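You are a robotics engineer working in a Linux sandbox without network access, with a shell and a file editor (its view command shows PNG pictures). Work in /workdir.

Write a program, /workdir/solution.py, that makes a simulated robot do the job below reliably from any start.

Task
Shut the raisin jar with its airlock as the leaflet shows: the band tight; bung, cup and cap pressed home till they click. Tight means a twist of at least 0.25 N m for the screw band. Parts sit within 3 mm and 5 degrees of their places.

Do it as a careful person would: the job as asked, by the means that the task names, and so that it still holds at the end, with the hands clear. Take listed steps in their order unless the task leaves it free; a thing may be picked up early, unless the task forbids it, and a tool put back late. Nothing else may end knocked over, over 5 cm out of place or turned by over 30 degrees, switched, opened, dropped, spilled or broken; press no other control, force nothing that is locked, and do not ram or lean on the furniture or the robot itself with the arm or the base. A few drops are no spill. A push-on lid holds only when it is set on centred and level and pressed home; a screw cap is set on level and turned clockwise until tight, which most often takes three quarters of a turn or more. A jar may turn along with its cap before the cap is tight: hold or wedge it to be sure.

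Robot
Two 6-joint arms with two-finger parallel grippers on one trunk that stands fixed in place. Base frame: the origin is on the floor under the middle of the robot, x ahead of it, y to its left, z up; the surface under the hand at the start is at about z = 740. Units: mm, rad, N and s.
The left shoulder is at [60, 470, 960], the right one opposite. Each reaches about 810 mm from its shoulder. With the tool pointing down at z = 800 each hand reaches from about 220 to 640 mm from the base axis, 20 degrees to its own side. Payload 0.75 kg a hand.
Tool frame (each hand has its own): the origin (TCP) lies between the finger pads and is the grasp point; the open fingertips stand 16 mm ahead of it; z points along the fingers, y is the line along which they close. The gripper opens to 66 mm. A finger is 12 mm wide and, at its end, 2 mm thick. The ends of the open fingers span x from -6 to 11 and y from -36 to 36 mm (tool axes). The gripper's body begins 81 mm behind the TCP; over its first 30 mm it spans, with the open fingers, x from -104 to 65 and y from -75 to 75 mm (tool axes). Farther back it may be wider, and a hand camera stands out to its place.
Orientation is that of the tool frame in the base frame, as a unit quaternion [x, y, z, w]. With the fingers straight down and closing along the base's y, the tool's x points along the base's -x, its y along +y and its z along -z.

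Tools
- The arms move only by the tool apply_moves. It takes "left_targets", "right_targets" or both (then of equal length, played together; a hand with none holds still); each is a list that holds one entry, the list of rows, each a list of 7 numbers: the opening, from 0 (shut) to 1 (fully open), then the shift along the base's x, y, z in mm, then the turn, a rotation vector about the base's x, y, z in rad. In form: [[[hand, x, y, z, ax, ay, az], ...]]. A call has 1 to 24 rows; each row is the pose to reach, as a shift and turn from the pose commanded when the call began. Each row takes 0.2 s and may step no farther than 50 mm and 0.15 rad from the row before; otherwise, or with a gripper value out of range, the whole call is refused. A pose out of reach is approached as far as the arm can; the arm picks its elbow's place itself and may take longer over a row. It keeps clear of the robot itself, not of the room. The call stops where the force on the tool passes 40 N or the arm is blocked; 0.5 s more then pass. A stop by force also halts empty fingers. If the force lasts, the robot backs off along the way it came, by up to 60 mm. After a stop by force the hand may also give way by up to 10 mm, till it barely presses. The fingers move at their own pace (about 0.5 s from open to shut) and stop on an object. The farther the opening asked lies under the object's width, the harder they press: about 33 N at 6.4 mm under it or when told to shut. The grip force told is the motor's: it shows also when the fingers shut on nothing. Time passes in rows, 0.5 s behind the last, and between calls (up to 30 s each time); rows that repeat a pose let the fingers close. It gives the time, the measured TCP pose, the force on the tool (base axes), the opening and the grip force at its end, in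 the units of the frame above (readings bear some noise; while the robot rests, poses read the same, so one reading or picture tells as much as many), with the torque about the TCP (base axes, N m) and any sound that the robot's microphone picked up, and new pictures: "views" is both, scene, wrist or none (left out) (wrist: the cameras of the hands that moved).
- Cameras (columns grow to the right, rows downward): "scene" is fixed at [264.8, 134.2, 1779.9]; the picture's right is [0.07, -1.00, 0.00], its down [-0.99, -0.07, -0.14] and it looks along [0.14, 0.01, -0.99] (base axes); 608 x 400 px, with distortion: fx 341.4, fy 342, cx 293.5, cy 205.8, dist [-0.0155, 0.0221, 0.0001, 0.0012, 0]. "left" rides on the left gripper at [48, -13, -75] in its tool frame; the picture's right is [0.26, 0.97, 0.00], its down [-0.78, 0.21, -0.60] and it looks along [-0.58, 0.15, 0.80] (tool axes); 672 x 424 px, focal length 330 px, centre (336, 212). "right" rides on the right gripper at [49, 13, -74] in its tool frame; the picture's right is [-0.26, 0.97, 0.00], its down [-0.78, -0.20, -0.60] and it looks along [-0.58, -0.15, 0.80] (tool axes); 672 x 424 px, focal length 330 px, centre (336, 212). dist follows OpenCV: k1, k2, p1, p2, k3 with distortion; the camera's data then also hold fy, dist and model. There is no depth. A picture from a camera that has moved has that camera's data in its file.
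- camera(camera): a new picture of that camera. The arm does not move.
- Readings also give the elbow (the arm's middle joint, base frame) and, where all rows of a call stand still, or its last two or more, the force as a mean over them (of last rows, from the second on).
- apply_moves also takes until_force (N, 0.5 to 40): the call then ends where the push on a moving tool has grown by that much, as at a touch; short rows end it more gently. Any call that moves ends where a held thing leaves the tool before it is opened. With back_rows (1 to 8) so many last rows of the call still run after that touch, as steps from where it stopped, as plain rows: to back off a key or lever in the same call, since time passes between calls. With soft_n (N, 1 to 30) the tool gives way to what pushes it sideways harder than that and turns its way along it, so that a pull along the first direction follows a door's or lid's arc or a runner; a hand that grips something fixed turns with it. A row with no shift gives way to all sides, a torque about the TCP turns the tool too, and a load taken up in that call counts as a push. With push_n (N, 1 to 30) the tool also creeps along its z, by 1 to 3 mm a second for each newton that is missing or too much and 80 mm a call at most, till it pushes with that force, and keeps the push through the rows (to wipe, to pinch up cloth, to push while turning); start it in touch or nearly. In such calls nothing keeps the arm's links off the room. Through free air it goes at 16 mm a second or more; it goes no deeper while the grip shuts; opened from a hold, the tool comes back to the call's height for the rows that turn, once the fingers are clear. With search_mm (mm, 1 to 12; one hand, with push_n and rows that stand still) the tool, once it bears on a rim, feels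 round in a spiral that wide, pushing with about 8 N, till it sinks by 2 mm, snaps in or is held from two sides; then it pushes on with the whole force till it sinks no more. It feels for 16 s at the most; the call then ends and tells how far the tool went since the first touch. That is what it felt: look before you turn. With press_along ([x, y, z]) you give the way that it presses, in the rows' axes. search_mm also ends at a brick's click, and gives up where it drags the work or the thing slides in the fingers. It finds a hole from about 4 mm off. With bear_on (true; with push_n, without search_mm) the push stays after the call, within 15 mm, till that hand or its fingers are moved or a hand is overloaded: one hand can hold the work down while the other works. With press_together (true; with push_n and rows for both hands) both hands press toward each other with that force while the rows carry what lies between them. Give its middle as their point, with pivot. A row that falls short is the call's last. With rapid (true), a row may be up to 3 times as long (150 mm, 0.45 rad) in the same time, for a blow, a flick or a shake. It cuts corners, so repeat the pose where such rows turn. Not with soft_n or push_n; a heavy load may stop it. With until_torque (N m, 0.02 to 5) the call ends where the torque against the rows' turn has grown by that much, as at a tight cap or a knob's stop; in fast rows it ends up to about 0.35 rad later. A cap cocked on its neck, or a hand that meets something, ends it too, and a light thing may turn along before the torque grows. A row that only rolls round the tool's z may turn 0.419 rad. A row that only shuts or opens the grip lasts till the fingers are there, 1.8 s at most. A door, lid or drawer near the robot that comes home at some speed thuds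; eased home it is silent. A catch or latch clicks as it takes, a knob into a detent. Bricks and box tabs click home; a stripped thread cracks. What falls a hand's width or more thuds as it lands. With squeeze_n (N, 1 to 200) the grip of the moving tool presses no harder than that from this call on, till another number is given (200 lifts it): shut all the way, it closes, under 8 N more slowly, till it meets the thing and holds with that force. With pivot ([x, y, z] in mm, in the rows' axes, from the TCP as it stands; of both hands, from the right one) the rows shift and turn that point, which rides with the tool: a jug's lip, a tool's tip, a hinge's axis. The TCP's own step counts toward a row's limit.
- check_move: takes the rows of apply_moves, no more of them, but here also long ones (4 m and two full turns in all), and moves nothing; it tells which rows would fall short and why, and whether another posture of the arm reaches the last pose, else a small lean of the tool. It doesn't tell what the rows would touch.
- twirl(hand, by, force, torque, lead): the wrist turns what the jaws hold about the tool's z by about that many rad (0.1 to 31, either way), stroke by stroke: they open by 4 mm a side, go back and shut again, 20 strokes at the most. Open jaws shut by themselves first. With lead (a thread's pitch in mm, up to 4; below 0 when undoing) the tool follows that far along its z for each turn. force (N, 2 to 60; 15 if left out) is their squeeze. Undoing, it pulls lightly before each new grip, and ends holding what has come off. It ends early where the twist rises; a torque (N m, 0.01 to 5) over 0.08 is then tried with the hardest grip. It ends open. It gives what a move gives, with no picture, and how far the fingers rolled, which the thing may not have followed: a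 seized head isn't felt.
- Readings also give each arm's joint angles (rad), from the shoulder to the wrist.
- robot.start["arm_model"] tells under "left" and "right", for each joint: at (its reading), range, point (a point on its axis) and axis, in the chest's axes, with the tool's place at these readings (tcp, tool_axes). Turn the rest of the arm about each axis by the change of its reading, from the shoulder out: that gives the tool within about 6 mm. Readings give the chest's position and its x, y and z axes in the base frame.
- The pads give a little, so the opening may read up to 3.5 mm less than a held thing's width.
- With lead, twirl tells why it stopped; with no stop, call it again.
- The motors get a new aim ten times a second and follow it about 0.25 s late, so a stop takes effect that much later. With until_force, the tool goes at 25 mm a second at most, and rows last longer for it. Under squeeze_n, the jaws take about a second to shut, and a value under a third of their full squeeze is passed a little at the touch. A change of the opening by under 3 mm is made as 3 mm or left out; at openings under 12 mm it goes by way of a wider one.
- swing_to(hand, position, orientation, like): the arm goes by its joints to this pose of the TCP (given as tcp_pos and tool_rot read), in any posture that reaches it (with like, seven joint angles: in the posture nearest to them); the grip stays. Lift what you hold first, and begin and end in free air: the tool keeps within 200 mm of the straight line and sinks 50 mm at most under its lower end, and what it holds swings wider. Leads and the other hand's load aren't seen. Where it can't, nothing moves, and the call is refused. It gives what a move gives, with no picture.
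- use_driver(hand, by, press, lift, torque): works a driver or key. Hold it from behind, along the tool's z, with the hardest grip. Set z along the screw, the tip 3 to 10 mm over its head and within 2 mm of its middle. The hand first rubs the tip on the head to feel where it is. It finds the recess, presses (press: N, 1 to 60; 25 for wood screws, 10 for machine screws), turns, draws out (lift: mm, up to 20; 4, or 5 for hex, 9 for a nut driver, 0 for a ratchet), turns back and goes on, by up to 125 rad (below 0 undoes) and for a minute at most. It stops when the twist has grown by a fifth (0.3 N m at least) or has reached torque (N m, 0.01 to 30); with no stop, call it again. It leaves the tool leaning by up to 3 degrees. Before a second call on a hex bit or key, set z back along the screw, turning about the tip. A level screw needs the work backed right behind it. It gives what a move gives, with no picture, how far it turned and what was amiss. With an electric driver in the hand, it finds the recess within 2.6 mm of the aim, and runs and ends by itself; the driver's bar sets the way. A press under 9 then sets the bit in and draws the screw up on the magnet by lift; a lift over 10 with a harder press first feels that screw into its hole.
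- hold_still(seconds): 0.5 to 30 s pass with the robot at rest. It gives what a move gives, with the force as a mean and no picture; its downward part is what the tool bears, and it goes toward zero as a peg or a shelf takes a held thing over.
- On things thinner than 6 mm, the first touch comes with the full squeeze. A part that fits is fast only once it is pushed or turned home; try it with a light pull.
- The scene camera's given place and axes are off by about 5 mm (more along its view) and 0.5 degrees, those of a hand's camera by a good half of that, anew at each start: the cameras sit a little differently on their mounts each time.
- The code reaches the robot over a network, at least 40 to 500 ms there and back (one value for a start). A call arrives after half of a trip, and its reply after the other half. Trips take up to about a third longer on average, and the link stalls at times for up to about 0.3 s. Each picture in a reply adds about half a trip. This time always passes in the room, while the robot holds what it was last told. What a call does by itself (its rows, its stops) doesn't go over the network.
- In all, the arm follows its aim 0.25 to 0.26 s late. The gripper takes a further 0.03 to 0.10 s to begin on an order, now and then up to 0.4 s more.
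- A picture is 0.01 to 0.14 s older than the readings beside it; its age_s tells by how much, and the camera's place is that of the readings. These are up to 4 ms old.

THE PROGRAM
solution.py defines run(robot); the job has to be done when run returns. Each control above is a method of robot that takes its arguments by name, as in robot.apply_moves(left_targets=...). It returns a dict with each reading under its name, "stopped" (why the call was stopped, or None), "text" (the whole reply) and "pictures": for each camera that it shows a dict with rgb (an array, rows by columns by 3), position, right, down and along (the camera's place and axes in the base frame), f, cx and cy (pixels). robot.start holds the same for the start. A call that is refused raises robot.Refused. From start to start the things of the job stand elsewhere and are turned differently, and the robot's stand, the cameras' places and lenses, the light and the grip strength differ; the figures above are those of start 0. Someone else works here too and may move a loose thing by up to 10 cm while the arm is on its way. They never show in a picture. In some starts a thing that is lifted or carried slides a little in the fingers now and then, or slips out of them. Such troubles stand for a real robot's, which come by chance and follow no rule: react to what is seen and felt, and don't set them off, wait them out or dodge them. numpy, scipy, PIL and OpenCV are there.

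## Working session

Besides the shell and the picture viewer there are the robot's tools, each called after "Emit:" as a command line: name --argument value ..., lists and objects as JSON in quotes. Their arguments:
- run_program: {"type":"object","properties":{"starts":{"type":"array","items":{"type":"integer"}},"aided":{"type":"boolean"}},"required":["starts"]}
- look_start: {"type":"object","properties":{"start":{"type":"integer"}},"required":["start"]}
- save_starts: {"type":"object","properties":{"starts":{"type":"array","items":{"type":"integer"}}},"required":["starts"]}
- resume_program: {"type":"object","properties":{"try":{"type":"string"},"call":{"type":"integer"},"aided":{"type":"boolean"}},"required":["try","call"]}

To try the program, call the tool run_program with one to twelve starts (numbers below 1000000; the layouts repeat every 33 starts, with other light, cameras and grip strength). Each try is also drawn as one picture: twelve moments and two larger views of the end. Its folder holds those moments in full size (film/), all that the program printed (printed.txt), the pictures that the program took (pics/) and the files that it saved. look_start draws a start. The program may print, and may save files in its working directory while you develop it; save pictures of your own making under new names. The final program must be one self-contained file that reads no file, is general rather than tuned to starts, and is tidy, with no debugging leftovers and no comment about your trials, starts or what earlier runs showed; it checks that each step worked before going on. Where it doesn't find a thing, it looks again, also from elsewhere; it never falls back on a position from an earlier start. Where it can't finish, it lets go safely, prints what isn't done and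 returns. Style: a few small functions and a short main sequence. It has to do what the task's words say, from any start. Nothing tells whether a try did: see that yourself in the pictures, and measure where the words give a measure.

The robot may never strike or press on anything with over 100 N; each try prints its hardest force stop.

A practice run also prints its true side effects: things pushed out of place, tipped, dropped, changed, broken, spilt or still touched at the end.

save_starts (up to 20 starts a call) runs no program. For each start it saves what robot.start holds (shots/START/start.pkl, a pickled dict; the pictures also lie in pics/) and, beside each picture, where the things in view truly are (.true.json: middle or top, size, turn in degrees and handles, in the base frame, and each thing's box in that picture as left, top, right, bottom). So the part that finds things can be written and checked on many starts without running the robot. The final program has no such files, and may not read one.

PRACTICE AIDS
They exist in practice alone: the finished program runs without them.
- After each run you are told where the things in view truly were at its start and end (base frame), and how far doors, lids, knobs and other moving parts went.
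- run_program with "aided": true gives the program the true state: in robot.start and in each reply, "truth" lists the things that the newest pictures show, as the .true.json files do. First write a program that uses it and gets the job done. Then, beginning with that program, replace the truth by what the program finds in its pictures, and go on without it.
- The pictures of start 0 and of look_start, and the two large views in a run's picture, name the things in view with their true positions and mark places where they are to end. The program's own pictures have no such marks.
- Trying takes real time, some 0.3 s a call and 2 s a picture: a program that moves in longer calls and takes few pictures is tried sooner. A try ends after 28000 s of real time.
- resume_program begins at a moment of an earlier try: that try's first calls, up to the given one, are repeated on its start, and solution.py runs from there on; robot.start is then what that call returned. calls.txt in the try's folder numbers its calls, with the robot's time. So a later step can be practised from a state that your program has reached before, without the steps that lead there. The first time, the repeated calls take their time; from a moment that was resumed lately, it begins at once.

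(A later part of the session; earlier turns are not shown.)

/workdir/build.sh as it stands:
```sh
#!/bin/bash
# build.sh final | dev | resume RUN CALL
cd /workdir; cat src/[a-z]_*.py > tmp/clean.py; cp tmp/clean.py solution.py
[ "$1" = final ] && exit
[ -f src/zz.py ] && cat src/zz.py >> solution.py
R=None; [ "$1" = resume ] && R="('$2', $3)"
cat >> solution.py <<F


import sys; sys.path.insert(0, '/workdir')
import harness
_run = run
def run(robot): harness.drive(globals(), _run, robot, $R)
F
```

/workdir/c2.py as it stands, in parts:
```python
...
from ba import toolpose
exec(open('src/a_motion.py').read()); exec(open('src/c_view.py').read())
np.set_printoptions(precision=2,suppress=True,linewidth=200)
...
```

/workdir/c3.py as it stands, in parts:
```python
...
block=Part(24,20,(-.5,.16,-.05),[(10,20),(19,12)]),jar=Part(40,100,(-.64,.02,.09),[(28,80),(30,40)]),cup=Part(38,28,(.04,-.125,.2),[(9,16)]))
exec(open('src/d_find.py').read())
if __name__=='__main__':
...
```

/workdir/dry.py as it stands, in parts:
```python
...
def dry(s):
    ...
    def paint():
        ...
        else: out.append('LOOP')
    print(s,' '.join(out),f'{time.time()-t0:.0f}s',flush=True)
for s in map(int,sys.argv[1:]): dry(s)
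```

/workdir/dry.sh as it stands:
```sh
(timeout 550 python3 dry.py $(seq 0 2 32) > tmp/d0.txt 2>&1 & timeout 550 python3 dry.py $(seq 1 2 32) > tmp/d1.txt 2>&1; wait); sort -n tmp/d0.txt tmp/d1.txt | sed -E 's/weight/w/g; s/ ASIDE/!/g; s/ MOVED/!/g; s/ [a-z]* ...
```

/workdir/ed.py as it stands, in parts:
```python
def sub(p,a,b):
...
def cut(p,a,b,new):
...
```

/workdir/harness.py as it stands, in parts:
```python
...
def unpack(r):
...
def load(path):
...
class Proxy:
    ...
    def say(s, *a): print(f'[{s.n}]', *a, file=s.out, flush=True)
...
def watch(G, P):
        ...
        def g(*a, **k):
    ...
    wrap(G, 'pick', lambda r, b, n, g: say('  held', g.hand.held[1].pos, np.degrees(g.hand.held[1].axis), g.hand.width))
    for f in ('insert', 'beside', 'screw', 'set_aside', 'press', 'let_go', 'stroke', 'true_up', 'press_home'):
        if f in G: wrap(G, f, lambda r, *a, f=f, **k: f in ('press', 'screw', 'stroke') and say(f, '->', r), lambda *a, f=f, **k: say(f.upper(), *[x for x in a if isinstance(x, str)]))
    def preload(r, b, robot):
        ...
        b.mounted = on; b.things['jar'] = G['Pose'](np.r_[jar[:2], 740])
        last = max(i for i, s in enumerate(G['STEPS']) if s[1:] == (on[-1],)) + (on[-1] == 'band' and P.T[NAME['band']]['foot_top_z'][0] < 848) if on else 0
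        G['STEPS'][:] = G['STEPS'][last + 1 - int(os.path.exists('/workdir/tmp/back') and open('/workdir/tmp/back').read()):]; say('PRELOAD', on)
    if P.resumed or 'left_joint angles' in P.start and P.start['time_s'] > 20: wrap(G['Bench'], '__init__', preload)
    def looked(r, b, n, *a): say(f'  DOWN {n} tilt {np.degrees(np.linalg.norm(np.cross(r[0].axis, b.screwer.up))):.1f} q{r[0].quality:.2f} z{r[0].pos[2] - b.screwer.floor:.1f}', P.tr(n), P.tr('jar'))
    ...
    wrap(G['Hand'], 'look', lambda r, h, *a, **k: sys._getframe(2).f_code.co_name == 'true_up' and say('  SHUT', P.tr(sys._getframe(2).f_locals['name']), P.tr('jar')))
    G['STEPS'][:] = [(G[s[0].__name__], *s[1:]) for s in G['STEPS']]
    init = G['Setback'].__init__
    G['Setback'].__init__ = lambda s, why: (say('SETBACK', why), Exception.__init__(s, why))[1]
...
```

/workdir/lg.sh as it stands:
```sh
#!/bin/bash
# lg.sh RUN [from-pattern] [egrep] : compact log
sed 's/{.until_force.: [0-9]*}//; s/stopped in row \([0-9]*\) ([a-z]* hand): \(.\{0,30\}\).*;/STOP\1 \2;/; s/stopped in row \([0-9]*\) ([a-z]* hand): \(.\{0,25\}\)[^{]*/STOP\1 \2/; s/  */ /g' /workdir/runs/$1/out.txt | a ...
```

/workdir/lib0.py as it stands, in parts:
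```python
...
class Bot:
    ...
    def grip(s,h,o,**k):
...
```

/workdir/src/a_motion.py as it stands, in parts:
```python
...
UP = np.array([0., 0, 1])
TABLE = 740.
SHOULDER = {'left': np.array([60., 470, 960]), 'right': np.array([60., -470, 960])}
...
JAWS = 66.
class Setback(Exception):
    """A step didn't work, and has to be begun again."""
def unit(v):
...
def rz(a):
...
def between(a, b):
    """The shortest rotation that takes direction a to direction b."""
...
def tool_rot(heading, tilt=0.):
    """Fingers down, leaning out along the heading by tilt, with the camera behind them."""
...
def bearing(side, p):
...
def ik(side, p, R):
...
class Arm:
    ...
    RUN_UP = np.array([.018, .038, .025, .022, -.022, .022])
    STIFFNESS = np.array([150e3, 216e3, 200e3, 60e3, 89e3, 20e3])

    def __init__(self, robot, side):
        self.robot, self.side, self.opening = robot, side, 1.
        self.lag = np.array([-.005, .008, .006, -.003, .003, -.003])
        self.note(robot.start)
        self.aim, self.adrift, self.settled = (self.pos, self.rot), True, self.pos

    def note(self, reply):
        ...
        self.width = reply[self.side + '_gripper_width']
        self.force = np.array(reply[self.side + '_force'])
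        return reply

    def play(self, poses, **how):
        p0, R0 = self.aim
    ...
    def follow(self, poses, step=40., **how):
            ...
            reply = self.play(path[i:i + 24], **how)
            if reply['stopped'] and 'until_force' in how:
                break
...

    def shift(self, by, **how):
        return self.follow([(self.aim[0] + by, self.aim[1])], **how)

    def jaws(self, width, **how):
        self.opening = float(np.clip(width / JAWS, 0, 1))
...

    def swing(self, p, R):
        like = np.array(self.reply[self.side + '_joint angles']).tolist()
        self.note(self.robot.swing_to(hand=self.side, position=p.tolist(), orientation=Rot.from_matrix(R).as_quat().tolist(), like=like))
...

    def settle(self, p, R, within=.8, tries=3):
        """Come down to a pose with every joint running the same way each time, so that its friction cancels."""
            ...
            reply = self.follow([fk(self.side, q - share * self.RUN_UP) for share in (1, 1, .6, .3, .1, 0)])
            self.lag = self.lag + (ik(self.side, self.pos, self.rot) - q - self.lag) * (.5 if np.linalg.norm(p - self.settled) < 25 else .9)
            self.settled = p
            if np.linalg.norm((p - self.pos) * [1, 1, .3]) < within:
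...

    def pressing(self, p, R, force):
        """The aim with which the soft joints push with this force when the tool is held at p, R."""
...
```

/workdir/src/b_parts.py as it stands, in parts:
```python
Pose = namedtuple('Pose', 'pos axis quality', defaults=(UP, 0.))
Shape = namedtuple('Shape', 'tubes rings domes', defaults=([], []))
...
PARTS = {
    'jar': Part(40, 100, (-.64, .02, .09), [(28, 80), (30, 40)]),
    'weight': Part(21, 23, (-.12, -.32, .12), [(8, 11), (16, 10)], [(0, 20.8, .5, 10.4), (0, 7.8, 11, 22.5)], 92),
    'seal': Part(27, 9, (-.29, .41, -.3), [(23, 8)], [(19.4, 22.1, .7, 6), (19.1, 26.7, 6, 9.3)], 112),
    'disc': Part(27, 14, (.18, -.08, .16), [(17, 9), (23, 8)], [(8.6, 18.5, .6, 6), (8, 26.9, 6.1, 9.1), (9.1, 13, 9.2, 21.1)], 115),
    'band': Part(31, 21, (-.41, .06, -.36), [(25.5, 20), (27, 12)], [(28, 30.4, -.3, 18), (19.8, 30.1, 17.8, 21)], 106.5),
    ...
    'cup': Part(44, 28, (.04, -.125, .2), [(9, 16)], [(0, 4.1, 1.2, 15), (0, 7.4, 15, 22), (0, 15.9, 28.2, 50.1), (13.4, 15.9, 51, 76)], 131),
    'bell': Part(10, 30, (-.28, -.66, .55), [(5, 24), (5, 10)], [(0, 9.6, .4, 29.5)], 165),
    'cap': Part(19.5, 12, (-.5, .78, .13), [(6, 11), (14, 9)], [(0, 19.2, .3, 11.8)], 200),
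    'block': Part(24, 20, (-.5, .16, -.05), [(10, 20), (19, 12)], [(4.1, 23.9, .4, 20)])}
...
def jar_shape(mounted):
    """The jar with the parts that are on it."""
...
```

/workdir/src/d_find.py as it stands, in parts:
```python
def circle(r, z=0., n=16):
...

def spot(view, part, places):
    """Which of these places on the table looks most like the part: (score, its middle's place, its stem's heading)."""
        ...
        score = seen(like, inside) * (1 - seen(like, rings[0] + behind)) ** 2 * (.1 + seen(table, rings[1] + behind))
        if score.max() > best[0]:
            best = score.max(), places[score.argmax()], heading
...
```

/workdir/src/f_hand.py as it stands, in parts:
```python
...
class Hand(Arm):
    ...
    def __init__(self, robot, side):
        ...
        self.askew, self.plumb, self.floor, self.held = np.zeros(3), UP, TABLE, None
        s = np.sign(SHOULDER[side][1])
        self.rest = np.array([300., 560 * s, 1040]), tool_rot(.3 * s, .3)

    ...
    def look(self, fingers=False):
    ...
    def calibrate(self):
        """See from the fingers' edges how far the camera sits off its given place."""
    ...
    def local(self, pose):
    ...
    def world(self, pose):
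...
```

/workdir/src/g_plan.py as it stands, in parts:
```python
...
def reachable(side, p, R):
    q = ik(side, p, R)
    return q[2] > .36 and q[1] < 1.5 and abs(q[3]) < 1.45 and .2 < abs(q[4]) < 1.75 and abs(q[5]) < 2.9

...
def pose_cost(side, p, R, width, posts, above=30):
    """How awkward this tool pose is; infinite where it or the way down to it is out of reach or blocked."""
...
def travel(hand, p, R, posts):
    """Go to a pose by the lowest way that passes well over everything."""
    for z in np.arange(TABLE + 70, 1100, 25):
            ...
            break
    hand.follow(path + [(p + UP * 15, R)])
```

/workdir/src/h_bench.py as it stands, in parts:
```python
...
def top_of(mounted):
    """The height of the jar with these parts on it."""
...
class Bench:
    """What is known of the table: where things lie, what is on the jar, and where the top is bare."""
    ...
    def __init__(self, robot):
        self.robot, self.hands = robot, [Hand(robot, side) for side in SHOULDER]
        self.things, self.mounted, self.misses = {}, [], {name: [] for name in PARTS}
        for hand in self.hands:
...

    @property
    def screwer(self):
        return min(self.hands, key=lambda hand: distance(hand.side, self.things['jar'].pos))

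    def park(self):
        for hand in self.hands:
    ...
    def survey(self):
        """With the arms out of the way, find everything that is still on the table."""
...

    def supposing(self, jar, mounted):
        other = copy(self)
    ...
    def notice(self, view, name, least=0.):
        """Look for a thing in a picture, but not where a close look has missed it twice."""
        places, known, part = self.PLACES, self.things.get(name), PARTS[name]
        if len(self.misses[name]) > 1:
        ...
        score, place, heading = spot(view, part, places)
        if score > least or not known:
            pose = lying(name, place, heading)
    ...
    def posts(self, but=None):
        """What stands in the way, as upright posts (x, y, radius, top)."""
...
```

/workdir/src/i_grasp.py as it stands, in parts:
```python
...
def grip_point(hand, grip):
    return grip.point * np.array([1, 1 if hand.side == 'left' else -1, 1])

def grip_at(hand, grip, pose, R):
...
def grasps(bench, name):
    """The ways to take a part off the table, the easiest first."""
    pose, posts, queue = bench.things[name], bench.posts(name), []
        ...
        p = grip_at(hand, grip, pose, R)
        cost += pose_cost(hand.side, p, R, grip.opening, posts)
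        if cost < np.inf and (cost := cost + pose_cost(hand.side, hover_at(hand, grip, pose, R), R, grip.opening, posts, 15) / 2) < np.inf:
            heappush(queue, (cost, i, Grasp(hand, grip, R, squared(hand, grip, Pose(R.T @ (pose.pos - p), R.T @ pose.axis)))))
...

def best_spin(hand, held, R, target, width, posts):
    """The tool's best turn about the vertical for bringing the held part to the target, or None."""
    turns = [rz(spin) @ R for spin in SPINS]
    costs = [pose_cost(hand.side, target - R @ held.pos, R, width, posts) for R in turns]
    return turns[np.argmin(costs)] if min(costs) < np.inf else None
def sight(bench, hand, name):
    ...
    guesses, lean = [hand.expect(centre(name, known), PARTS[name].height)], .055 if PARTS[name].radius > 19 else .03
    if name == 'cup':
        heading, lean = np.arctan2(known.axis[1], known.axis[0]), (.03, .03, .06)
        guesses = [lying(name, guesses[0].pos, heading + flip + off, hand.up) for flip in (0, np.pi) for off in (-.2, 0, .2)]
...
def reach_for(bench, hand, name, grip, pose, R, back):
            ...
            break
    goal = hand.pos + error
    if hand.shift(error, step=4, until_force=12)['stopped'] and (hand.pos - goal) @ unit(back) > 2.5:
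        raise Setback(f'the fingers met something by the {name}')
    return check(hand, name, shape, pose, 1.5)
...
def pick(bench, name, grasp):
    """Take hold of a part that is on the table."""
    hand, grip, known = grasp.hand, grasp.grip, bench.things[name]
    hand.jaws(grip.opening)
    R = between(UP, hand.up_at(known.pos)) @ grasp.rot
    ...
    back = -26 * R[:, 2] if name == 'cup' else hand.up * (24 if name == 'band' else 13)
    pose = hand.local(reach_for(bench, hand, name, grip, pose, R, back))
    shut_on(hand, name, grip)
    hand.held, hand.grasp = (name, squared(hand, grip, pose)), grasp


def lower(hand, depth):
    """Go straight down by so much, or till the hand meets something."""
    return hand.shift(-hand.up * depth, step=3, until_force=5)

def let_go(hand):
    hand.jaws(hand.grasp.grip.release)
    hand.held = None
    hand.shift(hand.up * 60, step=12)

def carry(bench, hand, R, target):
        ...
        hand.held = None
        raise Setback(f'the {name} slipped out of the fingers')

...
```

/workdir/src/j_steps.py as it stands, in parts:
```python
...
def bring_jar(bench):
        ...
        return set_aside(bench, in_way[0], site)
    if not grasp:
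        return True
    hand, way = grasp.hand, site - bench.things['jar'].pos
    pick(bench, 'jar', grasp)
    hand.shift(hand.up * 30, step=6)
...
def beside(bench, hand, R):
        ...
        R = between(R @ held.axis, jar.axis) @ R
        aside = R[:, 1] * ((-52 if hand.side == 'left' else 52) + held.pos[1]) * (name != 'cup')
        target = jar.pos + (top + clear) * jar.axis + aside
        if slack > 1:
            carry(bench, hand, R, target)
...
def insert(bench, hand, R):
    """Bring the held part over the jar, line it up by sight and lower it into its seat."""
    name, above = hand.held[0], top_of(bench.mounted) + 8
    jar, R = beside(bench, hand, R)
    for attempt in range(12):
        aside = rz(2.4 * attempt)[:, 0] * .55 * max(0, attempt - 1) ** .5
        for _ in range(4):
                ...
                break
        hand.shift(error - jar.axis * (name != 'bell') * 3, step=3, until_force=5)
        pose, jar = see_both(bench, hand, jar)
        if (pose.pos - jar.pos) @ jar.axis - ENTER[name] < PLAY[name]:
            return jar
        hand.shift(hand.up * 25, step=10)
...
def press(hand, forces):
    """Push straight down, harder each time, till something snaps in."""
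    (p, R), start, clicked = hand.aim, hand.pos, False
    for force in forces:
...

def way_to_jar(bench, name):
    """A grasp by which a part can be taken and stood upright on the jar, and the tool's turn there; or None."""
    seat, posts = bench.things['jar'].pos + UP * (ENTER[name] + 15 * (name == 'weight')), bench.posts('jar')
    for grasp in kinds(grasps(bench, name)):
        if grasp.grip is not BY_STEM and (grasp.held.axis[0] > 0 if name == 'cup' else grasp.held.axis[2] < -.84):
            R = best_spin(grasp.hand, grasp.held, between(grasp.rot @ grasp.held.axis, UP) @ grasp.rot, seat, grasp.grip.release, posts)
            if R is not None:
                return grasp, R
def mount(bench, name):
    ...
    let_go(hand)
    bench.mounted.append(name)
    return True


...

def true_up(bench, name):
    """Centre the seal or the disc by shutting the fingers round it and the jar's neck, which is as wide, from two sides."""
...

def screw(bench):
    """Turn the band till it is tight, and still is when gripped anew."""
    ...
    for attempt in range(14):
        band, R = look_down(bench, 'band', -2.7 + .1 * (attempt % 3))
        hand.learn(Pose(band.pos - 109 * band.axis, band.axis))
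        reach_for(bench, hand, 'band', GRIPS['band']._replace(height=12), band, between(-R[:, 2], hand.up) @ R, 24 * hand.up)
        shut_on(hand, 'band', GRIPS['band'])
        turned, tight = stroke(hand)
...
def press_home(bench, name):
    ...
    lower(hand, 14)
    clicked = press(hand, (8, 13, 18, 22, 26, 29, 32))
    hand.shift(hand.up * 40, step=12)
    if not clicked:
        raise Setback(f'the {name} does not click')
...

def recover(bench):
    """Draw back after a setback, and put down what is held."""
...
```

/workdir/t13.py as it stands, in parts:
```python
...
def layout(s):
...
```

```bash
cd /workdir; python3 tp.py 024_start3 378 386 | cut -c1-230; W=200 ./lg.sh 024_start3 "PICK cup" "PICK|settle|BOTH|SETB|held|fit jar|STOP" | sed -n 1,26p;  W=200 ./lg.sh 024_start6 "PICK cup" "PICK|settle|BOTH|SETB|held|fit jar|STOP" | sed -n 1,26p
```

```text
378 camera right
379 apply_moves right t 721.5 [377.2, -48.5, 918.3] F [2.3, 2.9, -4.8] w 45.6 q [1.206, 0.574, 0.0, 2.012, 0.918, -1.175, 2.707] (1, [0.7, 0.0, 0.0, 0.0, 0.0, 0.0, 0.0]) {}  
380 apply_moves right t 723.3 [377.3, -47.4, 973.7] F [2.8, 6.6, -5.3] w 45.6 q [1.206, 0.421, 0.0, 2.016, 0.97, -1.082, 2.573] (5, [0.7, -0.09, -0.34, 60.0, 0.0, 0.0, 0.0]) {}  
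381 apply_moves right t 727.0 [488.8, -185.7, 1121.0] F [6.9, 5.2, -2.0] w 45.6 q [0.593, -0.079, 0.0, 1.943, 1.082, -0.021, 0.977] (24, [0.7, 53.34, -388.7, 114.68, -2.11, -0.28, 0.93]) {}  
382 apply_moves right t 728.0 [488.1, -186.2, 1120.7] F [6.4, 4.8, -0.9] w 45.6 q [0.593, -0.082, 0.0, 1.946, 1.115, -0.021, 0.944] (7, [0.7, -130.94, -121.47, -40.08, -0.41, 0.38, 0.19]) {}  
383 swing_to right t 730.9 [301.5, -558.8, 1036.3] F [4.9, -0.3, 2.0] w 45.6 q [-0.374, -0.52, 0.0, 2.164, 0.028, 1.216, -0.082] None {}  
384 camera scene
385 apply_moves right t 733.1 [300.7, -559.4, 1036.2] F [4.5, -0.8, 2.8] w 15.5 q [-0.374, -0.524, 0.0, 2.168, 0.024, 1.215, -0.082] (1, [0.24, 0.0, 0.0, 0.0, 0.0, 0.0, 0.0]) {'squeeze_n': 200}  
386 apply_moves right t 738.4 [397.4, -63.4, 1001.3] F [-4.6, -5.6, -1.9] w 15.5 q [0.878, 0.679, 0.0, 0.742, 0.003, 1.737, -0.007] (23, [0.24, 97.92, 499.74, -29.91, -0.09, 0.3, 1.17]) {}  
[327] PICK cup 48 right q [0.57, 1.05, 1.04, 0.0, 1.05, -1.68] tilt 0 yz 0 skew -15
[330] settle t625.2 err [ 0.5 -0.4 0. ] 0.3deg
[331] SETBACK the cup lies another way
[336] PICK cup 48 right q [0.55, 1.05, 1.03, -0.0, 1.06, 1.48] tilt 0 yz 0 skew -0
[339] settle t650.3 err [-0.7 -0.6 -2.1] 0.5deg
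[341] settle t658.8 err [-0.7 1. 0.7] 0.2deg
[345] held [-46.1 0. 6.5] [57.3 -0. -0.1] 30.7
[349] settle t675.3 err [1.6 0.3 0.1] 0.8deg
[350] fit jar r15 [385.9 -47.1 859.9] d [-13.1 13.3 -0.1] ax [-0.2 -0.3] q0.40 <jar 390,-56 z740-858 yaw-62 tilt0>
[351] settle t678.7 err [ 1. -0.5 -0.2] 0.2deg
[352] fit jar r4 [385.8 -46.8 860.1] d [-0.1 0.3 0.2] ax [ 0. -0.4] q0.37 <jar 390,-56 z740-858 yaw-62 tilt0>
[355] settle t685.4 err [ 0.9 -0.7 1.8] 0.3deg
[356] fit jar r3 [385.8 -46.7 860.2] d [-0. 0.1 0.1] ax [ 0. -0.4] q0.39 <jar 390,-56 z740-858 yaw-62 tilt0>
[356] BOTH cup rel [ 1.6 -1.1 193.8] true [ 3. -1. 193.] err [-0.9 1.1 0.8] tilt 0.1/1 q 0.38 0.39 z 944.4
[359] settle t692.1 err [ 0.3 -1.5 0.4] 0.4deg
[360] fit jar r3 [385.7 -46.8 860.1] d [-0.1 -0.1 -0.2] ax [ 0. -0.4] q0.38 <jar 390,-56 z740-858 yaw-62 tilt0>
[360] BOTH cup rel [ 0.9 -2. 193. ] true [ 2. -2. 192.] err [-0.7 0.9 1. ] tilt 0.2/1 q 0.40 0.38 z 943.4
[363] settle t698.8 err [ 0. -0.7 -0.2] 0.3deg
[364] fit jar r3 [385.5 -46.6 860.1] d [-0.2 0.2 0. ] ax [ 0. -0.4] q0.37 <jar 390,-56 z740-858 yaw-62 tilt0>
[364] BOTH cup rel [ 0.7 -1.3 191.7] true [ 2. -1. 191.] err [-1. 0.9 0.7] tilt 0.2/1 q 0.41 0.37 z 942.1
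[365] settle t701.5 err [ 0.4 0.3 -0.9] 0.2deg
[366] fit jar r3 [385.9 -46.7 860.1] d [ 0.4 -0.1 0. ] ax [ 0.1 -0.4] q0.37 <jar 390,-56 z740-858 yaw-62 tilt0>
[366] BOTH cup rel [ 0.6 -0.4 190.7] true [ 2. 0. 190.] err [-1.2 0.9 0.7] tilt 0.2/1 q 0.41 0.37 z 941.2
[367] follow/shift t704.3 [378.5 -49.2 926.8] aim [378.5 -49.2 926.8] F [ 1.9 1.8 -3.7] T [0.12, -0.13, 0.02] w30.7 q5 2.70 STOP6 the force on the tool changed ; the commanded pose now lies on the row
[368] fit jar r3 [384.8 -47.2 860.5] d [-1.1 -0.5 0.3] ax [ 0.2 -0.3] q0.34 <jar 390,-56 z740-858 yaw-62 tilt0>
[368] BOTH cup rel [ -0.6 -0.1 176.2] true [ 0. 0. 176.] err [-0.4 0.4 0.2] tilt 0.8/1 q 0.42 0.34 z 927.1
[374] PICK cup 48 left q [-0.83, 1.39, 0.41, 0.34, 1.03, -0.51] tilt 25 yz 9 skew -0
[378] settle t609.4 err [-0.3 -0.1 -1.5] 0.2deg
[381] settle t621.0 err [-0.9 -0.7 -1.6] 0.4deg
[384] settle t624.8 err [-0.2 -0.7 0.5] 0.2deg
[386] follow/shift t626.3 [531.8 11.4 781.9] aim [531.8 11.4 781.9] F [ 9.9 -10.5 -2.9] T [0.11, 0.07, -0.01] w54.0 q5 0.41 STOP3 the force on the tool changed ; the commanded pose now lies on the row
[386] SETBACK the fingers met something by the cup
[392] PICK cup 48 left q [-0.83, 1.39, 0.41, 0.34, 1.03, -0.51] tilt 25 yz 9 skew -0
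[396] settle t647.2 err [ 0.2 -0.8 1.2] 0.2deg
[398] settle t656.5 err [-1.1 -0.1 -0.4] 0.2deg
[400] settle t658.5 err [ 0.4 0.6 -0.7] 0.3deg
[404] held [-44.8 0. 25.5] [ 52.6 -0. -22.8] 30.6
[408] settle t673.5 err [ 0.1 -1.1 -0.6] 0.6deg
[409] fit jar r15 [426. 120.2 863.6] d [ -7.1 -24. -0.8] ax [-2.7 -0.4] q0.42 <jar 429,141 z740-858 yaw136 tilt0>
[410] settle t676.3 err [-0.6 -0.1 -1. ] 0.2deg
[411] fit jar r4 [427. 120.5 863.1] d [ 1. 0.2 -0.5] ax [-2.6 -0.4] q0.40 <jar 429,141 z740-858 yaw136 tilt0>
[414] settle t682.1 err [ 0.3 -0.1 -0.4] 0.2deg
[415] fit jar r3 [426.7 120.7 862.9] d [-0.2 0.2 -0.2] ax [-2.6 -0.4] q0.40 <jar 429,141 z740-858 yaw136 tilt0>
[415] BOTH cup rel [ 0. -0.9 191.1] true [ 0. -1. 190.] err [-0.1 0.1 1.1] tilt 0.1/0 q 0.43 0.40 z 949.1
[416] follow/shift t684.6 [420.6 116.2 939.5] aim [420.6 116.2 939.5] F [-0.8 1.4 0.1] T [-0.07, -0.03, -0.06] w30.6 q5 -1.07 STOP7 the force on the tool changed ; the commanded pose now lies on the r
[417] fit jar r3 [426.5 120.3 862.7] d [-0.3 -0.4 -0.2] ax [-2.5 -0.5] q0.39 <jar 429,141 z740-858 yaw136 tilt0>
[417] BOTH cup rel [ 0.4 -0.7 181.3] true [ 0. 0. 181.] err [ 0.8 -0.2 0.3] tilt 0.3/1 q 0.44 0.39 z 939.1
[420] settle t688.9 err [-0.1 0.4 -0.1] 0.2deg
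[421] fit jar r3 [426.7 120.3 862.6] d [ 0.2 0. -0.1] ax [-2.5 -0.4] q0.41 <jar 429,141 z740-858 yaw136 tilt0>
[421] BOTH cup rel [ -1. -0.6 191.2] true [ -1. 0. 190.] err [ 0.4 -0.4 1.2] tilt 0.4/1 q 0.45 0.41 z 948.8
[423] settle t692.9 err [-0.2 -0.1 0.9] 0.3deg
[424] fit jar r3 [426.7 120.6 862.6] d [-0. 0.3 -0.1] ax [-2.5 -0.5] q0.40 <jar 429,141 z740-858 yaw136 tilt0>
```

```bash
cd /workdir; cp -r src old/src_024; python3 - <<'E'
from lib import *
np.set_printoptions(precision=3)
for run,i,s in (('024_start0',448,'left'),('024_start3',379,'right'),('024_start6',416,'left')):
    r=harness.load(f'runs/{run}/tape.pkl')[i][2]
    print(ik(s,np.array(r[s+'_tcp_pos']),Rot.from_quat(r[s+'_tool_rot']).as_matrix()), r[s+'_joint angles'])
T=harness.load('runs/024_start101/tape.pkl'); print(T[45][2]['stopped']); print({k:v for k,v in T[45][2].items() if not k.startswith(('left','right','chest','text','truth','pict'))}); print(T[46][2].get('heard'), T[44][2].keys())
E
cat ed.py
```

```text
[-0.698  1.269  0.755 -0.432  0.364  0.342] [0.698, 1.073, 0.0, 0.951, 0.428, 0.363, -0.34]
[ 1.208  0.769  1.817  0.921 -1.175  2.707] [1.206, 0.574, 0.0, 2.012, 0.918, -1.175, 2.707]
[-1.137  0.981  1.002  1.116  1.689  1.068] [1.136, 0.785, 0.0, 1.199, -1.119, 1.688, -1.068]
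stopped in row 6 (left hand): the held thing left the tool; the commanded pose is now the measured one
{'stopped': 'stopped in row 6 (left hand): the held thing left the tool; the commanded pose is now the measured one', 'time_s': 72.8, 'stopped in row 6 (left hand)': 'the held thing left the tool; the commanded pose is now the measured one'}
None dict_keys(['stopped', 'text', 'time_s', 'left_tcp_pos', 'left_tool_rot', 'left_force', 'left_torque', 'left_gripper_width', 'left_grip_force', 'left_joint angles', 'left_elbow', 'right_tcp_pos', 'right_tool_rot', 'right_force', 'right_torque', 'right_gripper_width', 'right_grip_force', 'right_joint angles', 'right_elbow', "left joints allow a turn about the tool's z of", 'chest position', 'chest axes', 'truth', 'pictures'])
def sub(p,a,b):
    p='src/'+p if not p.endswith('harness.py') else p; s=open(p).read(); assert a in s,(p,a); open(p,'w').write(s.replace(a,b))
def cut(p,a,b,new):
    p='src/'+p if not p.endswith('harness.py') else p; s=open(p).read(); i=s.index(a); j=s.index(b,i) if b else len(s); open(p,'w').write(s[:i]+new+s[j:])
```

```bash
cd /workdir; grep -h calibrate runs/02[0-4]*/out.txt | awk '{print $4}' | sort | uniq -c; python3 - <<'E'
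from ed import *
# ---- motion
sub('a_motion.py',"""    STIFFNESS = np.array""","""    USUAL_LAG = np.array([-.005, .008, .006, -.003, .003, -.003])
    STIFFNESS = np.array""")
sub('a_motion.py',"""        self.robot, self.side, self.opening = robot, side, 1.
        self.lag = np.array([-.005, .008, .006, -.003, .003, -.003])
""","""        self.robot, self.side, self.opening, self.lag, self.clicked = robot, side, 1., self.USUAL_LAG, False
        self.mirror = -1 if side == 'left' else 1
""")
sub('a_motion.py',"""        self.force = np.array(reply[self.side + '_force'])
        return reply
""","""        self.force = np.array(reply[self.side + '_force'])
        self.clicked |= any(sound in str(reply.get('heard')) for sound in ('snap', 'click'))
        return reply
""")
cut('a_motion.py',"            if reply['stopped'] and 'until_force' in how:","    def shift","""            if reply['stopped'] and 'until_force' in how and 'left the tool' not in reply['stopped']:
                break
            if reply['stopped']:
                raise Setback(reply['stopped'].split(';')[0])
        return reply

""")
sub('a_motion.py',"""    def jaws(self""",'''    def advance(self, by, force):
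        """Move so far, or till the hand is stopped twice at one place: a single stop may be the joints' friction. Gives the way left."""
        goal, before = self.pos + by, -np.inf
        while self.shift(goal - self.pos, step=3.5, until_force=force)['stopped']:
            left = (goal - self.pos) @ unit(by)
            if left < 1.5 or abs(left - before) < 1.5:
                return left
            before = left
        return 0.

    def jaws(self''')
cut('a_motion.py',"        like = np.array(self.reply","    def settle","""        q = ik(self.side, p, R) * [self.mirror, 1, 1, self.mirror, 1, self.mirror] + np.array([0, -1, 1, 0, 0, 0]) * np.arctan2(60, 300)
        reply = self.note(self.robot.swing_to(hand=self.side, position=p.tolist(), orientation=Rot.from_matrix(R).as_quat().tolist(), like=np.insert(q, 2, 0).tolist()))
        self.aim, self.adrift = (self.pos, self.rot) if reply['stopped'] else (p, R), bool(reply['stopped'])
        if reply['stopped']:
            raise Setback(reply['stopped'].split(';')[0])

""")
sub('a_motion.py',"""            self.lag = self.lag + (ik(self.side, self.pos, self.rot) - q - self.lag) * (.5 if np.linalg.norm(p - self.settled) < 25 else .9)
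""","""            lag = np.clip(ik(self.side, self.pos, self.rot) - q, self.USUAL_LAG - .03, self.USUAL_LAG + .03)
            self.lag = self.lag + (lag - self.lag) * (.5 if np.linalg.norm(p - self.settled) < 25 else .9)
""")
sub('b_parts.py',"29.5)], 165)","29.5)], 173)")
sub('b_parts.py',"11.8)], 200)","11.8)], 198.5)")
# ---- plan
sub('g_plan.py',"q[1] < 1.5 and","q[1] < 1.4 and")
sub('g_plan.py',"""    hand.follow(path + [(p + UP * 15, R)])""","""    if ik(hand.side, *path[0])[4] * ik(hand.side, *path[-1])[4] < 0:
        hand.follow(path[:1])
        hand.swing(*path[-1])
        path = []
    hand.follow(path + [(p + UP * 15, R)])""")
sub('g_plan.py','''passes well over everything."""''','''passes well over everything. Only a swing gets the wrist bent the other way."""''')
sub('f_hand.py',"""        s = np.sign(SHOULDER[side][1])
        self.rest = np.array([300., 560 * s, 1040]), tool_rot(.3 * s, .3)""","""        self.rest = np.array([300., -560 * self.mirror, 1040]), tool_rot(-.3 * self.mirror, .3)""")
# ---- find
sub('d_find.py','''def spot(view, part, places):''','''def spot(view, part, places, filled=None):''')
sub('d_find.py','''        if score.max() > best[0]:''','''        if filled is not None:
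            score *= 1 - seen(table, filled)
        if score.max() > best[0]:''')
cut('h_bench.py',"        self.things, self.mounted, self.misses","    @property","""        self.things, self.mounted, self.site = {}, [], None
        self.misses, self.tried = {name: [] for name in PARTS}, []

""")
cut('h_bench.py',"        places, known, part = self.PLACES","        if score > least","""        places, known, looks = self.PLACES, self.things.get(name), [PARTS[name]]
        if len(self.misses[name]) > 1:
            places = places[cKDTree(self.misses[name]).query(places, 2)[0][:, 1] > 18]
        if name == 'jar':
            lids = [PARTS[lid] for lid in ('seal', 'disc', 'band') if lid in self.mounted]
            looks += [looks[0]._replace(colour=lid.colour, patches=[(r, z + lid.seat) for r, z in lid.patches]) for lid in lids]
        score, place, heading = max((spot(view, look, places, circle(33, 70) if name == 'jar' else None) for look in looks[-2:]), key=lambda found: found[0])
""")
sub('h_bench.py',"""    def park(self):""","""    @property
    def clicked(self):
        return any(hand.clicked for hand in self.hands)

    def park(self):""")
# ---- grasp
sub('i_grasp.py',"[1, 1 if hand.side == 'left' else -1, 1]","[1, -hand.mirror, 1]")
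sub('i_grasp.py','''    """The ways to take a part off the table, the easiest first."""''','''    """The ways to take a part off the table, the easiest first, and those that have failed later."""''')
sub('i_grasp.py',"""        cost += pose_cost(hand.side, p, R, grip.opening, posts)
""","""        cost += pose_cost(hand.side, p, R, grip.opening, posts) + 2 * sum(g.hand is hand and np.trace(g.rot.T @ R) > 2.85 for g in bench.tried)
""")
sub('i_grasp.py',"def best_spin(hand, held, R, target, width, posts):","def best_spin(hand, held, R, target, width, posts, above=30):")
sub('i_grasp.py',"R, width, posts) for R in turns]","R, width, posts, above) for R in turns]")
cut('i_grasp.py',"    goal = hand.pos + error\n","        raise Setback(f'the fingers met","    if hand.advance(error, 12) > 2.5:\n")
sub('i_grasp.py',"""    hand, grip, known = grasp.hand, grasp.grip, bench.things[name]
""","""    hand, grip, known = grasp.hand, grasp.grip, bench.things[name]
""")
sub('i_grasp.py',"""    pose = hand.local(reach_for(bench, hand, name, grip, pose, R, back))
    shut_on(hand, name, grip)
    hand.held, hand.grasp = (name, squared(hand, grip, pose)), grasp
""","""    bench.tried.append(grasp)
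    pose = hand.local(reach_for(bench, hand, name, grip, pose, R, back))
    shut_on(hand, name, grip)
    hand.held, hand.grasp, bench.tried = (name, squared(hand, grip, pose)), grasp, []
""")
sub('i_grasp.py',"    return hand.shift(-hand.up * depth, step=3, until_force=5)","    hand.advance(-hand.up * depth, 5)")
sub('i_grasp.py',"""        hand.held = None
        raise Setback(f'the {name} slipped""","""        raise Setback(f'the {name} slipped""")
# ---- steps
sub('j_steps.py',"""    if not grasp:
        return True
    hand, way""","""    if not grasp:
        bench.site = site
        return
    hand, way""")
sub('j_steps.py',"""        aside = R[:, 1] * ((-52 if hand.side == 'left' else 52) + held.pos[1]) * (name != 'cup')
        target = jar.pos + (top + clear) * jar.axis + aside
""","""        targets = [jar.pos + (top + clear) * jar.axis + R[:, 1] * (aside * hand.mirror + held.pos[1]) * (name != 'cup') for aside in (52, -52)]
        target = max(targets, key=lambda target: min(.42, ik(hand.side, target - R @ held.pos, R)[2]))
""")
sub('j_steps.py',"""    name, above = hand.held[0], top_of(bench.mounted) + 8
""","""    name, above = hand.held[0], top_of(bench.mounted) + 8
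    for each in bench.hands:
        each.clicked = False
""")
sub('j_steps.py',"        hand.shift(error - jar.axis * (name != 'bell') * 3, step=3, until_force=5)","        hand.advance(error - jar.axis * (name != 'bell') * 3, 5)")
sub('j_steps.py',"""        if (pose.pos - jar.pos) @ jar.axis - ENTER[name] < PLAY[name]:
            return jar""","""        if hand.clicked or (pose.pos - jar.pos) @ jar.axis - ENTER[name] < PLAY[name]:
            return""")
cut('j_steps.py',"    (p, R), start, clicked = hand.aim","def way_to_jar","""    (p, R), start, before = hand.aim, hand.pos, hand.clicked
    for force in forces:
        here = p + hand.up * ((hand.pos - start) @ hand.up)
        hand.follow([hand.pressing(here, R, -force * hand.up)], step=2.5)
        if hand.clicked and not before:
            break
    hand.follow([(p + hand.up * ((hand.pos - start) @ hand.up + 7), R)], step=5)


""")
sub('j_steps.py',"""            R = best_spin(grasp.hand, grasp.held, between(grasp.rot @ grasp.held.axis, UP) @ grasp.rot, seat, grasp.grip.release, posts)
""","""            upright, far = between(grasp.rot @ grasp.held.axis, UP) @ grasp.rot, seat + 12 * rz(bearing(grasp.hand.side, seat))[:, 0]
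            R = best_spin(grasp.hand, grasp.held, upright, far, grasp.grip.release, posts + [*(far - seat)[:2], 0, 0], 50)
""")
sub('j_steps.py',"seat, posts = bench.things['jar'].pos + UP * (ENTER[name] + 15 * (name == 'weight')), bench.posts('jar')","seat, posts = bench.things['jar'].pos + UP * (ENTER[name] + 15 * (name == 'weight')), bench.posts('jar')")
sub('j_steps.py',"""    bench.mounted.append(name)
    return True
""","""    bench.mounted.append(name)
""")
cut('j_steps.py',"    if name == 'cup':\n        jar = fit(","def true_up",'''    if name in ('weight', 'cup', 'bell'):
        jar, ways = fit(view, jar_shape(bench.mounted), jar, (15, 15, 7), .04), [(2, .02), (5, .06)]
    else:
        ways = [((15, 15, 7), .06), ((12, 12, 5), .16)]
    for way in ways:
        pose = fit(view, Shape(part.tubes), Pose(jar.pos + part.seat * jar.axis, jar.axis), *way)
        if pose.quality > .3:
            break
    if pose.quality < .2:
        bench.doubt(name)
        raise Setback(f'the {name} is not to be seen on the jar')
    return pose, R


def see_seated(bench, name):
    """Make sure that a part which only has to lie in its place does so."""
    bench.screwer.jaws(JAWS)
    look_down(bench, name)
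    return True


''')
sub('h_bench.py',"""    def supposing(""",'''    def doubt(self, name):
        """A part that is twice not seen on the jar has to be looked for on the table again."""
        self.doubts += 1
        if self.doubts % 2 == 0:
            self.mounted.remove(name)

    def supposing(''')
sub('h_bench.py',"self.misses, self.tried = {name: [] for name in PARTS}, []","self.misses, self.tried, self.doubts = {name: [] for name in PARTS}, [], 0")
sub('j_steps.py',"def screw(bench):","def screw(bench, name):")
sub('j_steps.py',"look_down(bench, 'band', -2.7","look_down(bench, name, -2.7")
sub('j_steps.py',"reach_for(bench, hand, 'band', GRIPS['band']._replace","reach_for(bench, hand, name, GRIPS[name]._replace")
sub('j_steps.py',"shut_on(hand, 'band', GRIPS['band'])","shut_on(hand, name, GRIPS[name])")
sub('j_steps.py',"""    clicked = press(hand, (8, 13, 18, 22, 26, 29, 32))
    hand.shift(hand.up * 40, step=12)
    if not clicked:""","""    press(hand, (8, 13, 18) if bench.clicked else (8, 13, 18, 22, 26, 29, 32))
    hand.shift(hand.up * 40, step=12)
    if not bench.clicked:""")
cut('j_steps.py',"def recover(bench):",None,'''def look_around(bench, name):
    """Look for a thing with the hands' cameras, from two places each."""
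    for hand in bench.hands:
        for x, heading in ((300, .5), (470, 1.4)):
            travel(hand, np.array([x, -230. * hand.mirror, 1010]), tool_rot(heading * hand.mirror), bench.posts())
            hand.jaws(JAWS)
            bench.notice(hand.look(), name, bench.things[name].quality)
        bench.park()


def found(bench, name):
    if bench.things[name].quality < .25 or len(bench.misses[name]) > 1:
        look_around(bench, name)
    return bench.things[name].quality > .17


def clear_away(bench):
    """Put back what a setback has left in a hand, and take the hands out of the way."""
    for hand in bench.hands:
        if hand.held and not holds(hand, hand.grasp.grip):
            name, held = hand.held
            hand.held = None
            if name != 'jar' and np.linalg.norm((hand.world(held).pos - bench.things['jar'].pos)[:2]) < 35:
                bench.mounted.append(name)
        elif hand.held and hand.held[0] == 'jar':
            lower(hand, 50)
            let_go(hand)
        elif hand.held:
            put_down(bench, hand, hand.grasp.rot, bench.things[hand.held[0]].pos)
        if hand.pos[2] < TABLE + 60 or np.linalg.norm((hand.pos - bench.things.get('jar', Pose(0)).pos)[:2]) < 60 and hand.pos[2] < TABLE + top_of(bench.mounted) + 30:
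            hand.jaws(hand.width + 10)
            hand.shift(hand.up * 45, step=12)
    bench.park()
    return True


def get_ready(bench):
    for hand in bench.hands:
        for roll in (.4, -.4, 0)[::-1]:
            hand.swing(hand.rest[0], hand.rest[1] @ rz(roll))
            if hand.calibrate():
                break
    return True


FINISH = dict(weight=see_seated, seal=true_up, disc=true_up, band=screw, bung=press_home, cup=press_home, bell=see_seated, cap=press_home)


def work_on(bench, name):
    """Look at the table and do the next thing that this part needs. True when it is on the jar and fast."""
    clear_away(bench)
    bench.survey()
    if not found(bench, 'jar'):
        raise Setback('the jar is not to be found')
    if name in bench.mounted:
        return FINISH[name](bench, name)
    if 'band' not in bench.mounted and (bench.site is None or np.linalg.norm(bench.site - bench.things['jar'].pos) > 30):
        bring_jar(bench)
    elif found(bench, name):
        mount(bench, name)
    else:
        bench.mounted.append(name)
        raise Setback(f'the {name} is not on the table')


def persist(step, bench, *names):
    """Repeat a step till it is done, or has gone wrong too often."""
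    setbacks = 0
    for _ in range(24):
        try:
            if step(bench, *names):
                return True
        except (Setback, bench.robot.Refused) as why:
            print(why)
            setbacks += 1
            if setbacks > 7:
                break
    return False


def run(robot):
    bench, undone = Bench(robot), list(FINISH)
    persist(get_ready, bench)
    while undone and persist(work_on, bench, undone[0]):
        undone.pop(0)
    persist(clear_away, bench)
    if undone:
        print('Not done:', ', '.join(undone))
''')
sub('j_steps.py',"(.4, -.4, 0)[::-1]","(0, .4, -.4)")
# harness
sub('/workdir/harness.py',"    G['STEPS'][:] = [(G[s[0].__name__], *s[1:]) for s in G['STEPS']]\n","    G['FINISH'].update({n: G[f.__name__] for n, f in G['FINISH'].items()})\n")
cut('/workdir/harness.py',"        last = max(i for i, s in enumerate(G['STEPS'])","    if P.resumed or","""        for n in on[:len(on) - int(os.path.exists('/workdir/tmp/back') and open('/workdir/tmp/back').read())]: del G['FINISH'][n]
        say('PRELOAD', on)
""")
sub('/workdir/harness.py',"'true_up', 'press_home')","'true_up', 'press_home', 'see_seated', 'look_around')")
sub('/workdir/harness.py',"f in ('press', 'screw', 'stroke') and say(f, '->', r)","f in ('press', 'screw', 'stroke') and say(f, '->', a[0].clicked if f == 'press' else r)")
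E
grep -n "STEPS" *.py src/*.py | grep -v solution; ./build.sh dev
```

```text
     32 True
dry.py:30:    for step,*names in STEPS:
```

```bash
cd /workdir; python3 - <<'E'
from ed import *
cut('j_steps.py',"        if hand.pos[2] < TABLE + 60 or","    bench.park()\n    return True","""        if not hand.opening:
            hand.jaws(hand.width + 10)
""")
s=open('dry.py').read()
i=s.index("    for step,*names in STEPS:"); j=s.index("    print(s,' '.join")
s=s[:i]+'''    b.site=None; b.tried=[]; paint()
    for name in FINISH:
        for _ in range(12):
            try:
                if name in b.mounted: break
                if b.site is None: bring_jar(b)
                else: mount(b,name)
            except StopIteration: pass
            except Setback as w: out.append(f'FAIL({w})'); b.mounted.append(name); b.site=b.things['jar'].pos; break
        else: out.append('LOOP'); b.mounted.append(name)
'''+s[j:]
open('dry.py','w').write(s)
E
./build.sh dev; bash dry.sh
```

```text
0 w:l0! jar:l8! band:l24 cup:l50/h66s-15>40 cap:l24 4s
1 jar:l8! cup:r12/h48r9! cup:l8/h48>82 bell:l32 3s
2 jar:l0! cup:l39/h13! cup:l0/h48>90 bell:r24 cap:r24 2s
3 cup:r0/h48>90 bell:r24 cap:l24 1s
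4 jar:l32! disc:l24 cup:l26/h48r-25>90 cap:r0! 7s
5 jar:r24! w:l24 seal:r24 band:l32 bung:r24 cup:r12/h48r-9>82 bell:r32 3s
6 disc:l32 band:l32 cup:r33/h48r24s15>74 1s
7 jar:l0! seal:l39! band:r0! band:l32 bung:l24 cup:l0/h48>90 4s
8 disc:l8! jar:l24! w:l39! band:r24 bung:l24 cup:l18/h48r-9>106 bell:r32 cap:r32 2s
9 cup:l0/h48>90 1s
10 bung:r24 cup:r0/h48>90 bell:l0! cap:r32 1s
11 bung:l0! jar:l16! disc:l39! cup:r8/h48>98 cap:r24 4s
12 jar:l8! w:l24 band:r24 bung:r24 cup:r0/h48>90 bell:r32 cap:r32 2s
13 jar:l0! cup:r32/h48>58 5s
14 jar:l8! cup:r18/h48r-9>106 cap:r32 3s
15 bung:r16! jar:r0! disc:l32! cup:r45/h66r-24s-15>58 7s
16 band:r8! jar:r24! cup:l0/h48>90 4s
17 jar:l0! w:r0! seal:l32 cup:r0/h48>90 bell:r0! cap:l24 2s
18 disc:r39! cup:r0/h48s-15>90 1s
19 disc:l32 cup:r39/h48>51 bell:l24! cap:r32 1s
20 cup:r0/h48>90 bell:r24 cap:r24 1s
21 disc:l8! cup:r0/h48>90 1s
22 jar:r16! w:l16! disc:r24 bung:l24! cup:r8/h48s15>98 2s
23 jar:r16! seal:r24 disc:l32! cup:r9/h48r-8s15>90 bell:r24 2s
24 jar:l24! disc:l24 cup:r0/h48>90 cap:r0! 2s
25 jar:r0! band:l24 cup:r23/h48r-17>106 2s
26 jar:l0! cup:l48/h13r39! cup:l0/h48>90 bell:l32 2s
27 seal:l0! jar:l16! band:r0! cup:l9/h48r-9>90 cap:r24! 5s
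28 jar:r8! w:r24 disc:l32 bung:r32 cup:r12/h48r-9>98 bell:l32! 2s
29 band:l24! cup:l19/h48r17! jar:r32! cup:l8/h48>82 bell:l24 3s
30 jar:r0! w:l24 seal:l24 disc:r32 bung:r24 cup:r0/h48>90 cap:r32 2s
31 jar:l0! seal:l32 band:l24 FAIL(the cup cannot be reached) bell:r0! 24s
32 jar:l0! disc:l24 cup:l9/h48r9>90 bell:l24 cap:l32 2s
```

```bash
cd /workdir; cat > sv.py <<'E'
"""survey scores on recorded scene pictures"""
import sys,glob
from lib import *
from vis import NAME
for f in sum((sorted(glob.glob(f'runs/{a}*/tape.pkl')) for a in sys.argv[1:]),[]):
    T=harness.load(f); out=[]; last=None; lost={}
    for i,(n,k,r) in enumerate(T):
        if k.get('camera')=='scene':
            t={x['name']:x for x in r['truth']}; on=[n for n in ENTER if NAME[n] not in t or t[NAME[n]]['centre'][2]>825]
            if on==last: continue
            last=on; b=Bench.__new__(Bench); b.things={}; b.mounted=on; b.misses={n:[] for n in PARTS}; v=View(harness.unpack(r)['pictures']['scene']); b.notice(v,'jar')
            out.append(f"{len(on)}:{b.things['jar'].quality:.2f}({np.linalg.norm(b.things['jar'].pos[:2]-t[NAME['jar']]['centre'][:2]):.0f})")
            if on: b.notice(v,on[-1]); lost[on[-1]]=f"{b.things[on[-1]].quality:.2f}"
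    print(f[5:-9],*out,'| absent',*[f'{a}:{b}' for a,b in lost.items()],flush=True)
E
timeout 550 python3 sv.py 024
```

```text
024_start0 0:0.53(18) 1:0.31(12) 2:0.48(12) 3:0.83(12) 4:0.73(12) 5:0.63(12) | absent weight:0.13 seal:0.12 disc:0.25 band:0.18 bung:0.26
024_start101 0:0.58(17) 1:0.39(13) | absent weight:0.11
024_start130 0:0.37(14) 1:0.25(17) 2:0.48(4) 3:0.60(4) 4:0.45(2) 5:0.40(253) | absent weight:0.25 seal:0.16 disc:0.30 band:0.19 bung:0.24
024_start3 0:0.47(15) 1:0.35(10) 2:0.74(10) 3:0.87(9) 4:0.84(9) 5:0.83(9) 6:0.54(9) 7:0.51(9) 8:0.41(347) | absent weight:0.29 seal:0.25 disc:0.47 band:0.41 bung:0.21 cup:0.22 bell:0.47 cap:0.41
024_start5 0:0.51(1) 1:0.32(4) 2:0.64(8) 3:0.77(5) 4:0.41(4) 5:0.37(300) | absent weight:0.23 seal:0.20 disc:0.26 band:0.13 bung:0.15
024_start6 0:0.57(8) 1:0.46(7) 2:0.91(4) 3:0.94(4) 4:0.86(4) 5:0.83(2) 6:0.62(2) 7:0.60(2) 8:0.39(2) | absent weight:0.19 seal:0.16 disc:0.32 band:0.30 bung:0.13 cup:0.23 bell:0.38 cap:0.23
```

```bash
cd /workdir; cat > t16.py <<'E'
from lib import *
from t13 import layout
np.set_printoptions(precision=2)
L=layout(31); print({n:t and t['centre'][:2] for n,t in L.items()}, L['cup'])
st=pickle.load(open('shots/31/start.pkl','rb')); rb=type('R',(),{'start':st})(); h=Hand(rb,'right')
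t=L['cup']; c=np.r_[t['centre'][:2],740.]; a=np.radians(t['yaw']); pose=lying('cup',c-14*rz(a)[:,0],a); out=[]
for aw,g,R in tool_turns('cup',pose):
    p=grip_at(h,g,pose,R); q=ik('right',p,R)
    if q[2]>.3: out.append((q[1],g.height,q[2],q[3],q[4],q[5],clearance('right',p,R,g.opening,np.array([[0,0,1,0.]])),np.degrees(np.arcsin(R[2,1])),R[:,2]@pose.axis,p[2]))
for o in sorted(out)[:14]: print(np.array(o))
E
python3 t16.py
```

```text
{'weight': [542.0, 47.0], 'seal': [665.0, 144.0], 'disc': [435.0, 190.0], 'band': [426.0, -82.0], 'bung': [540.0, 126.0], 'bell': [489.0, -121.0], 'cap': [430.0, 26.0], 'block': [590.0, -70.0], 'cup': [673.0, -64.0], 'jar': [601.0, 272.0]} {'name': 'airlock cup', 'centre': [673.0, -64.0, 756.0], 'size': [32.0, 32.0, 76.0], 'yaw': 135.0, 'tilt': 90, 'foot_top_z': [740.0, 772.0]}
[  1.34  13.     0.74  -0.03   0.12  -1.9    3.22 -49.2    0.13 765.35]
[  1.34  13.     0.73   0.03   0.12   1.18   4.74  49.2    0.13 766.87]
[  1.35  13.     0.76  -1.3    0.17   2.53  -1.62  49.2    0.27 766.73]
[  1.35  13.     0.7   -0.08   0.18  -1.59  10.83 -51.57   0.14 765.83]
[  1.35  13.     0.7   -0.04   0.18   1.51  11.29  51.57   0.14 766.28]
[  1.35  13.     0.76  -1.32   0.18  -0.58  -3.55 -49.2    0.27 764.8 ]
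[  1.36  13.     0.67  -0.02   0.25   1.75  14.05  49.2    0.13 765.87]
[  1.36  13.     0.69  -0.83   0.25   2.31   7.3   51.57   0.28 766.63]
[  1.36  13.     0.66  -0.05   0.25  -1.36  14.65 -49.2    0.13 766.47]
[  1.36  13.     0.68   0.66   0.27  -2.6    9.13 -49.2   -0.   765.71]
[  1.36  13.     0.67   0.64   0.28  -2.07  10.2  -49.2   -0.   766.78]
[  1.36  13.     0.67   0.65   0.27  -2.34  14.23 -51.57  -0.   765.73]
[  1.36  13.     0.69  -0.84   0.26  -0.81   6.39 -51.57   0.28 765.72]
[  1.36  13.     0.66   0.66   0.28   1.05   9.13  49.2    0.   765.71]
```

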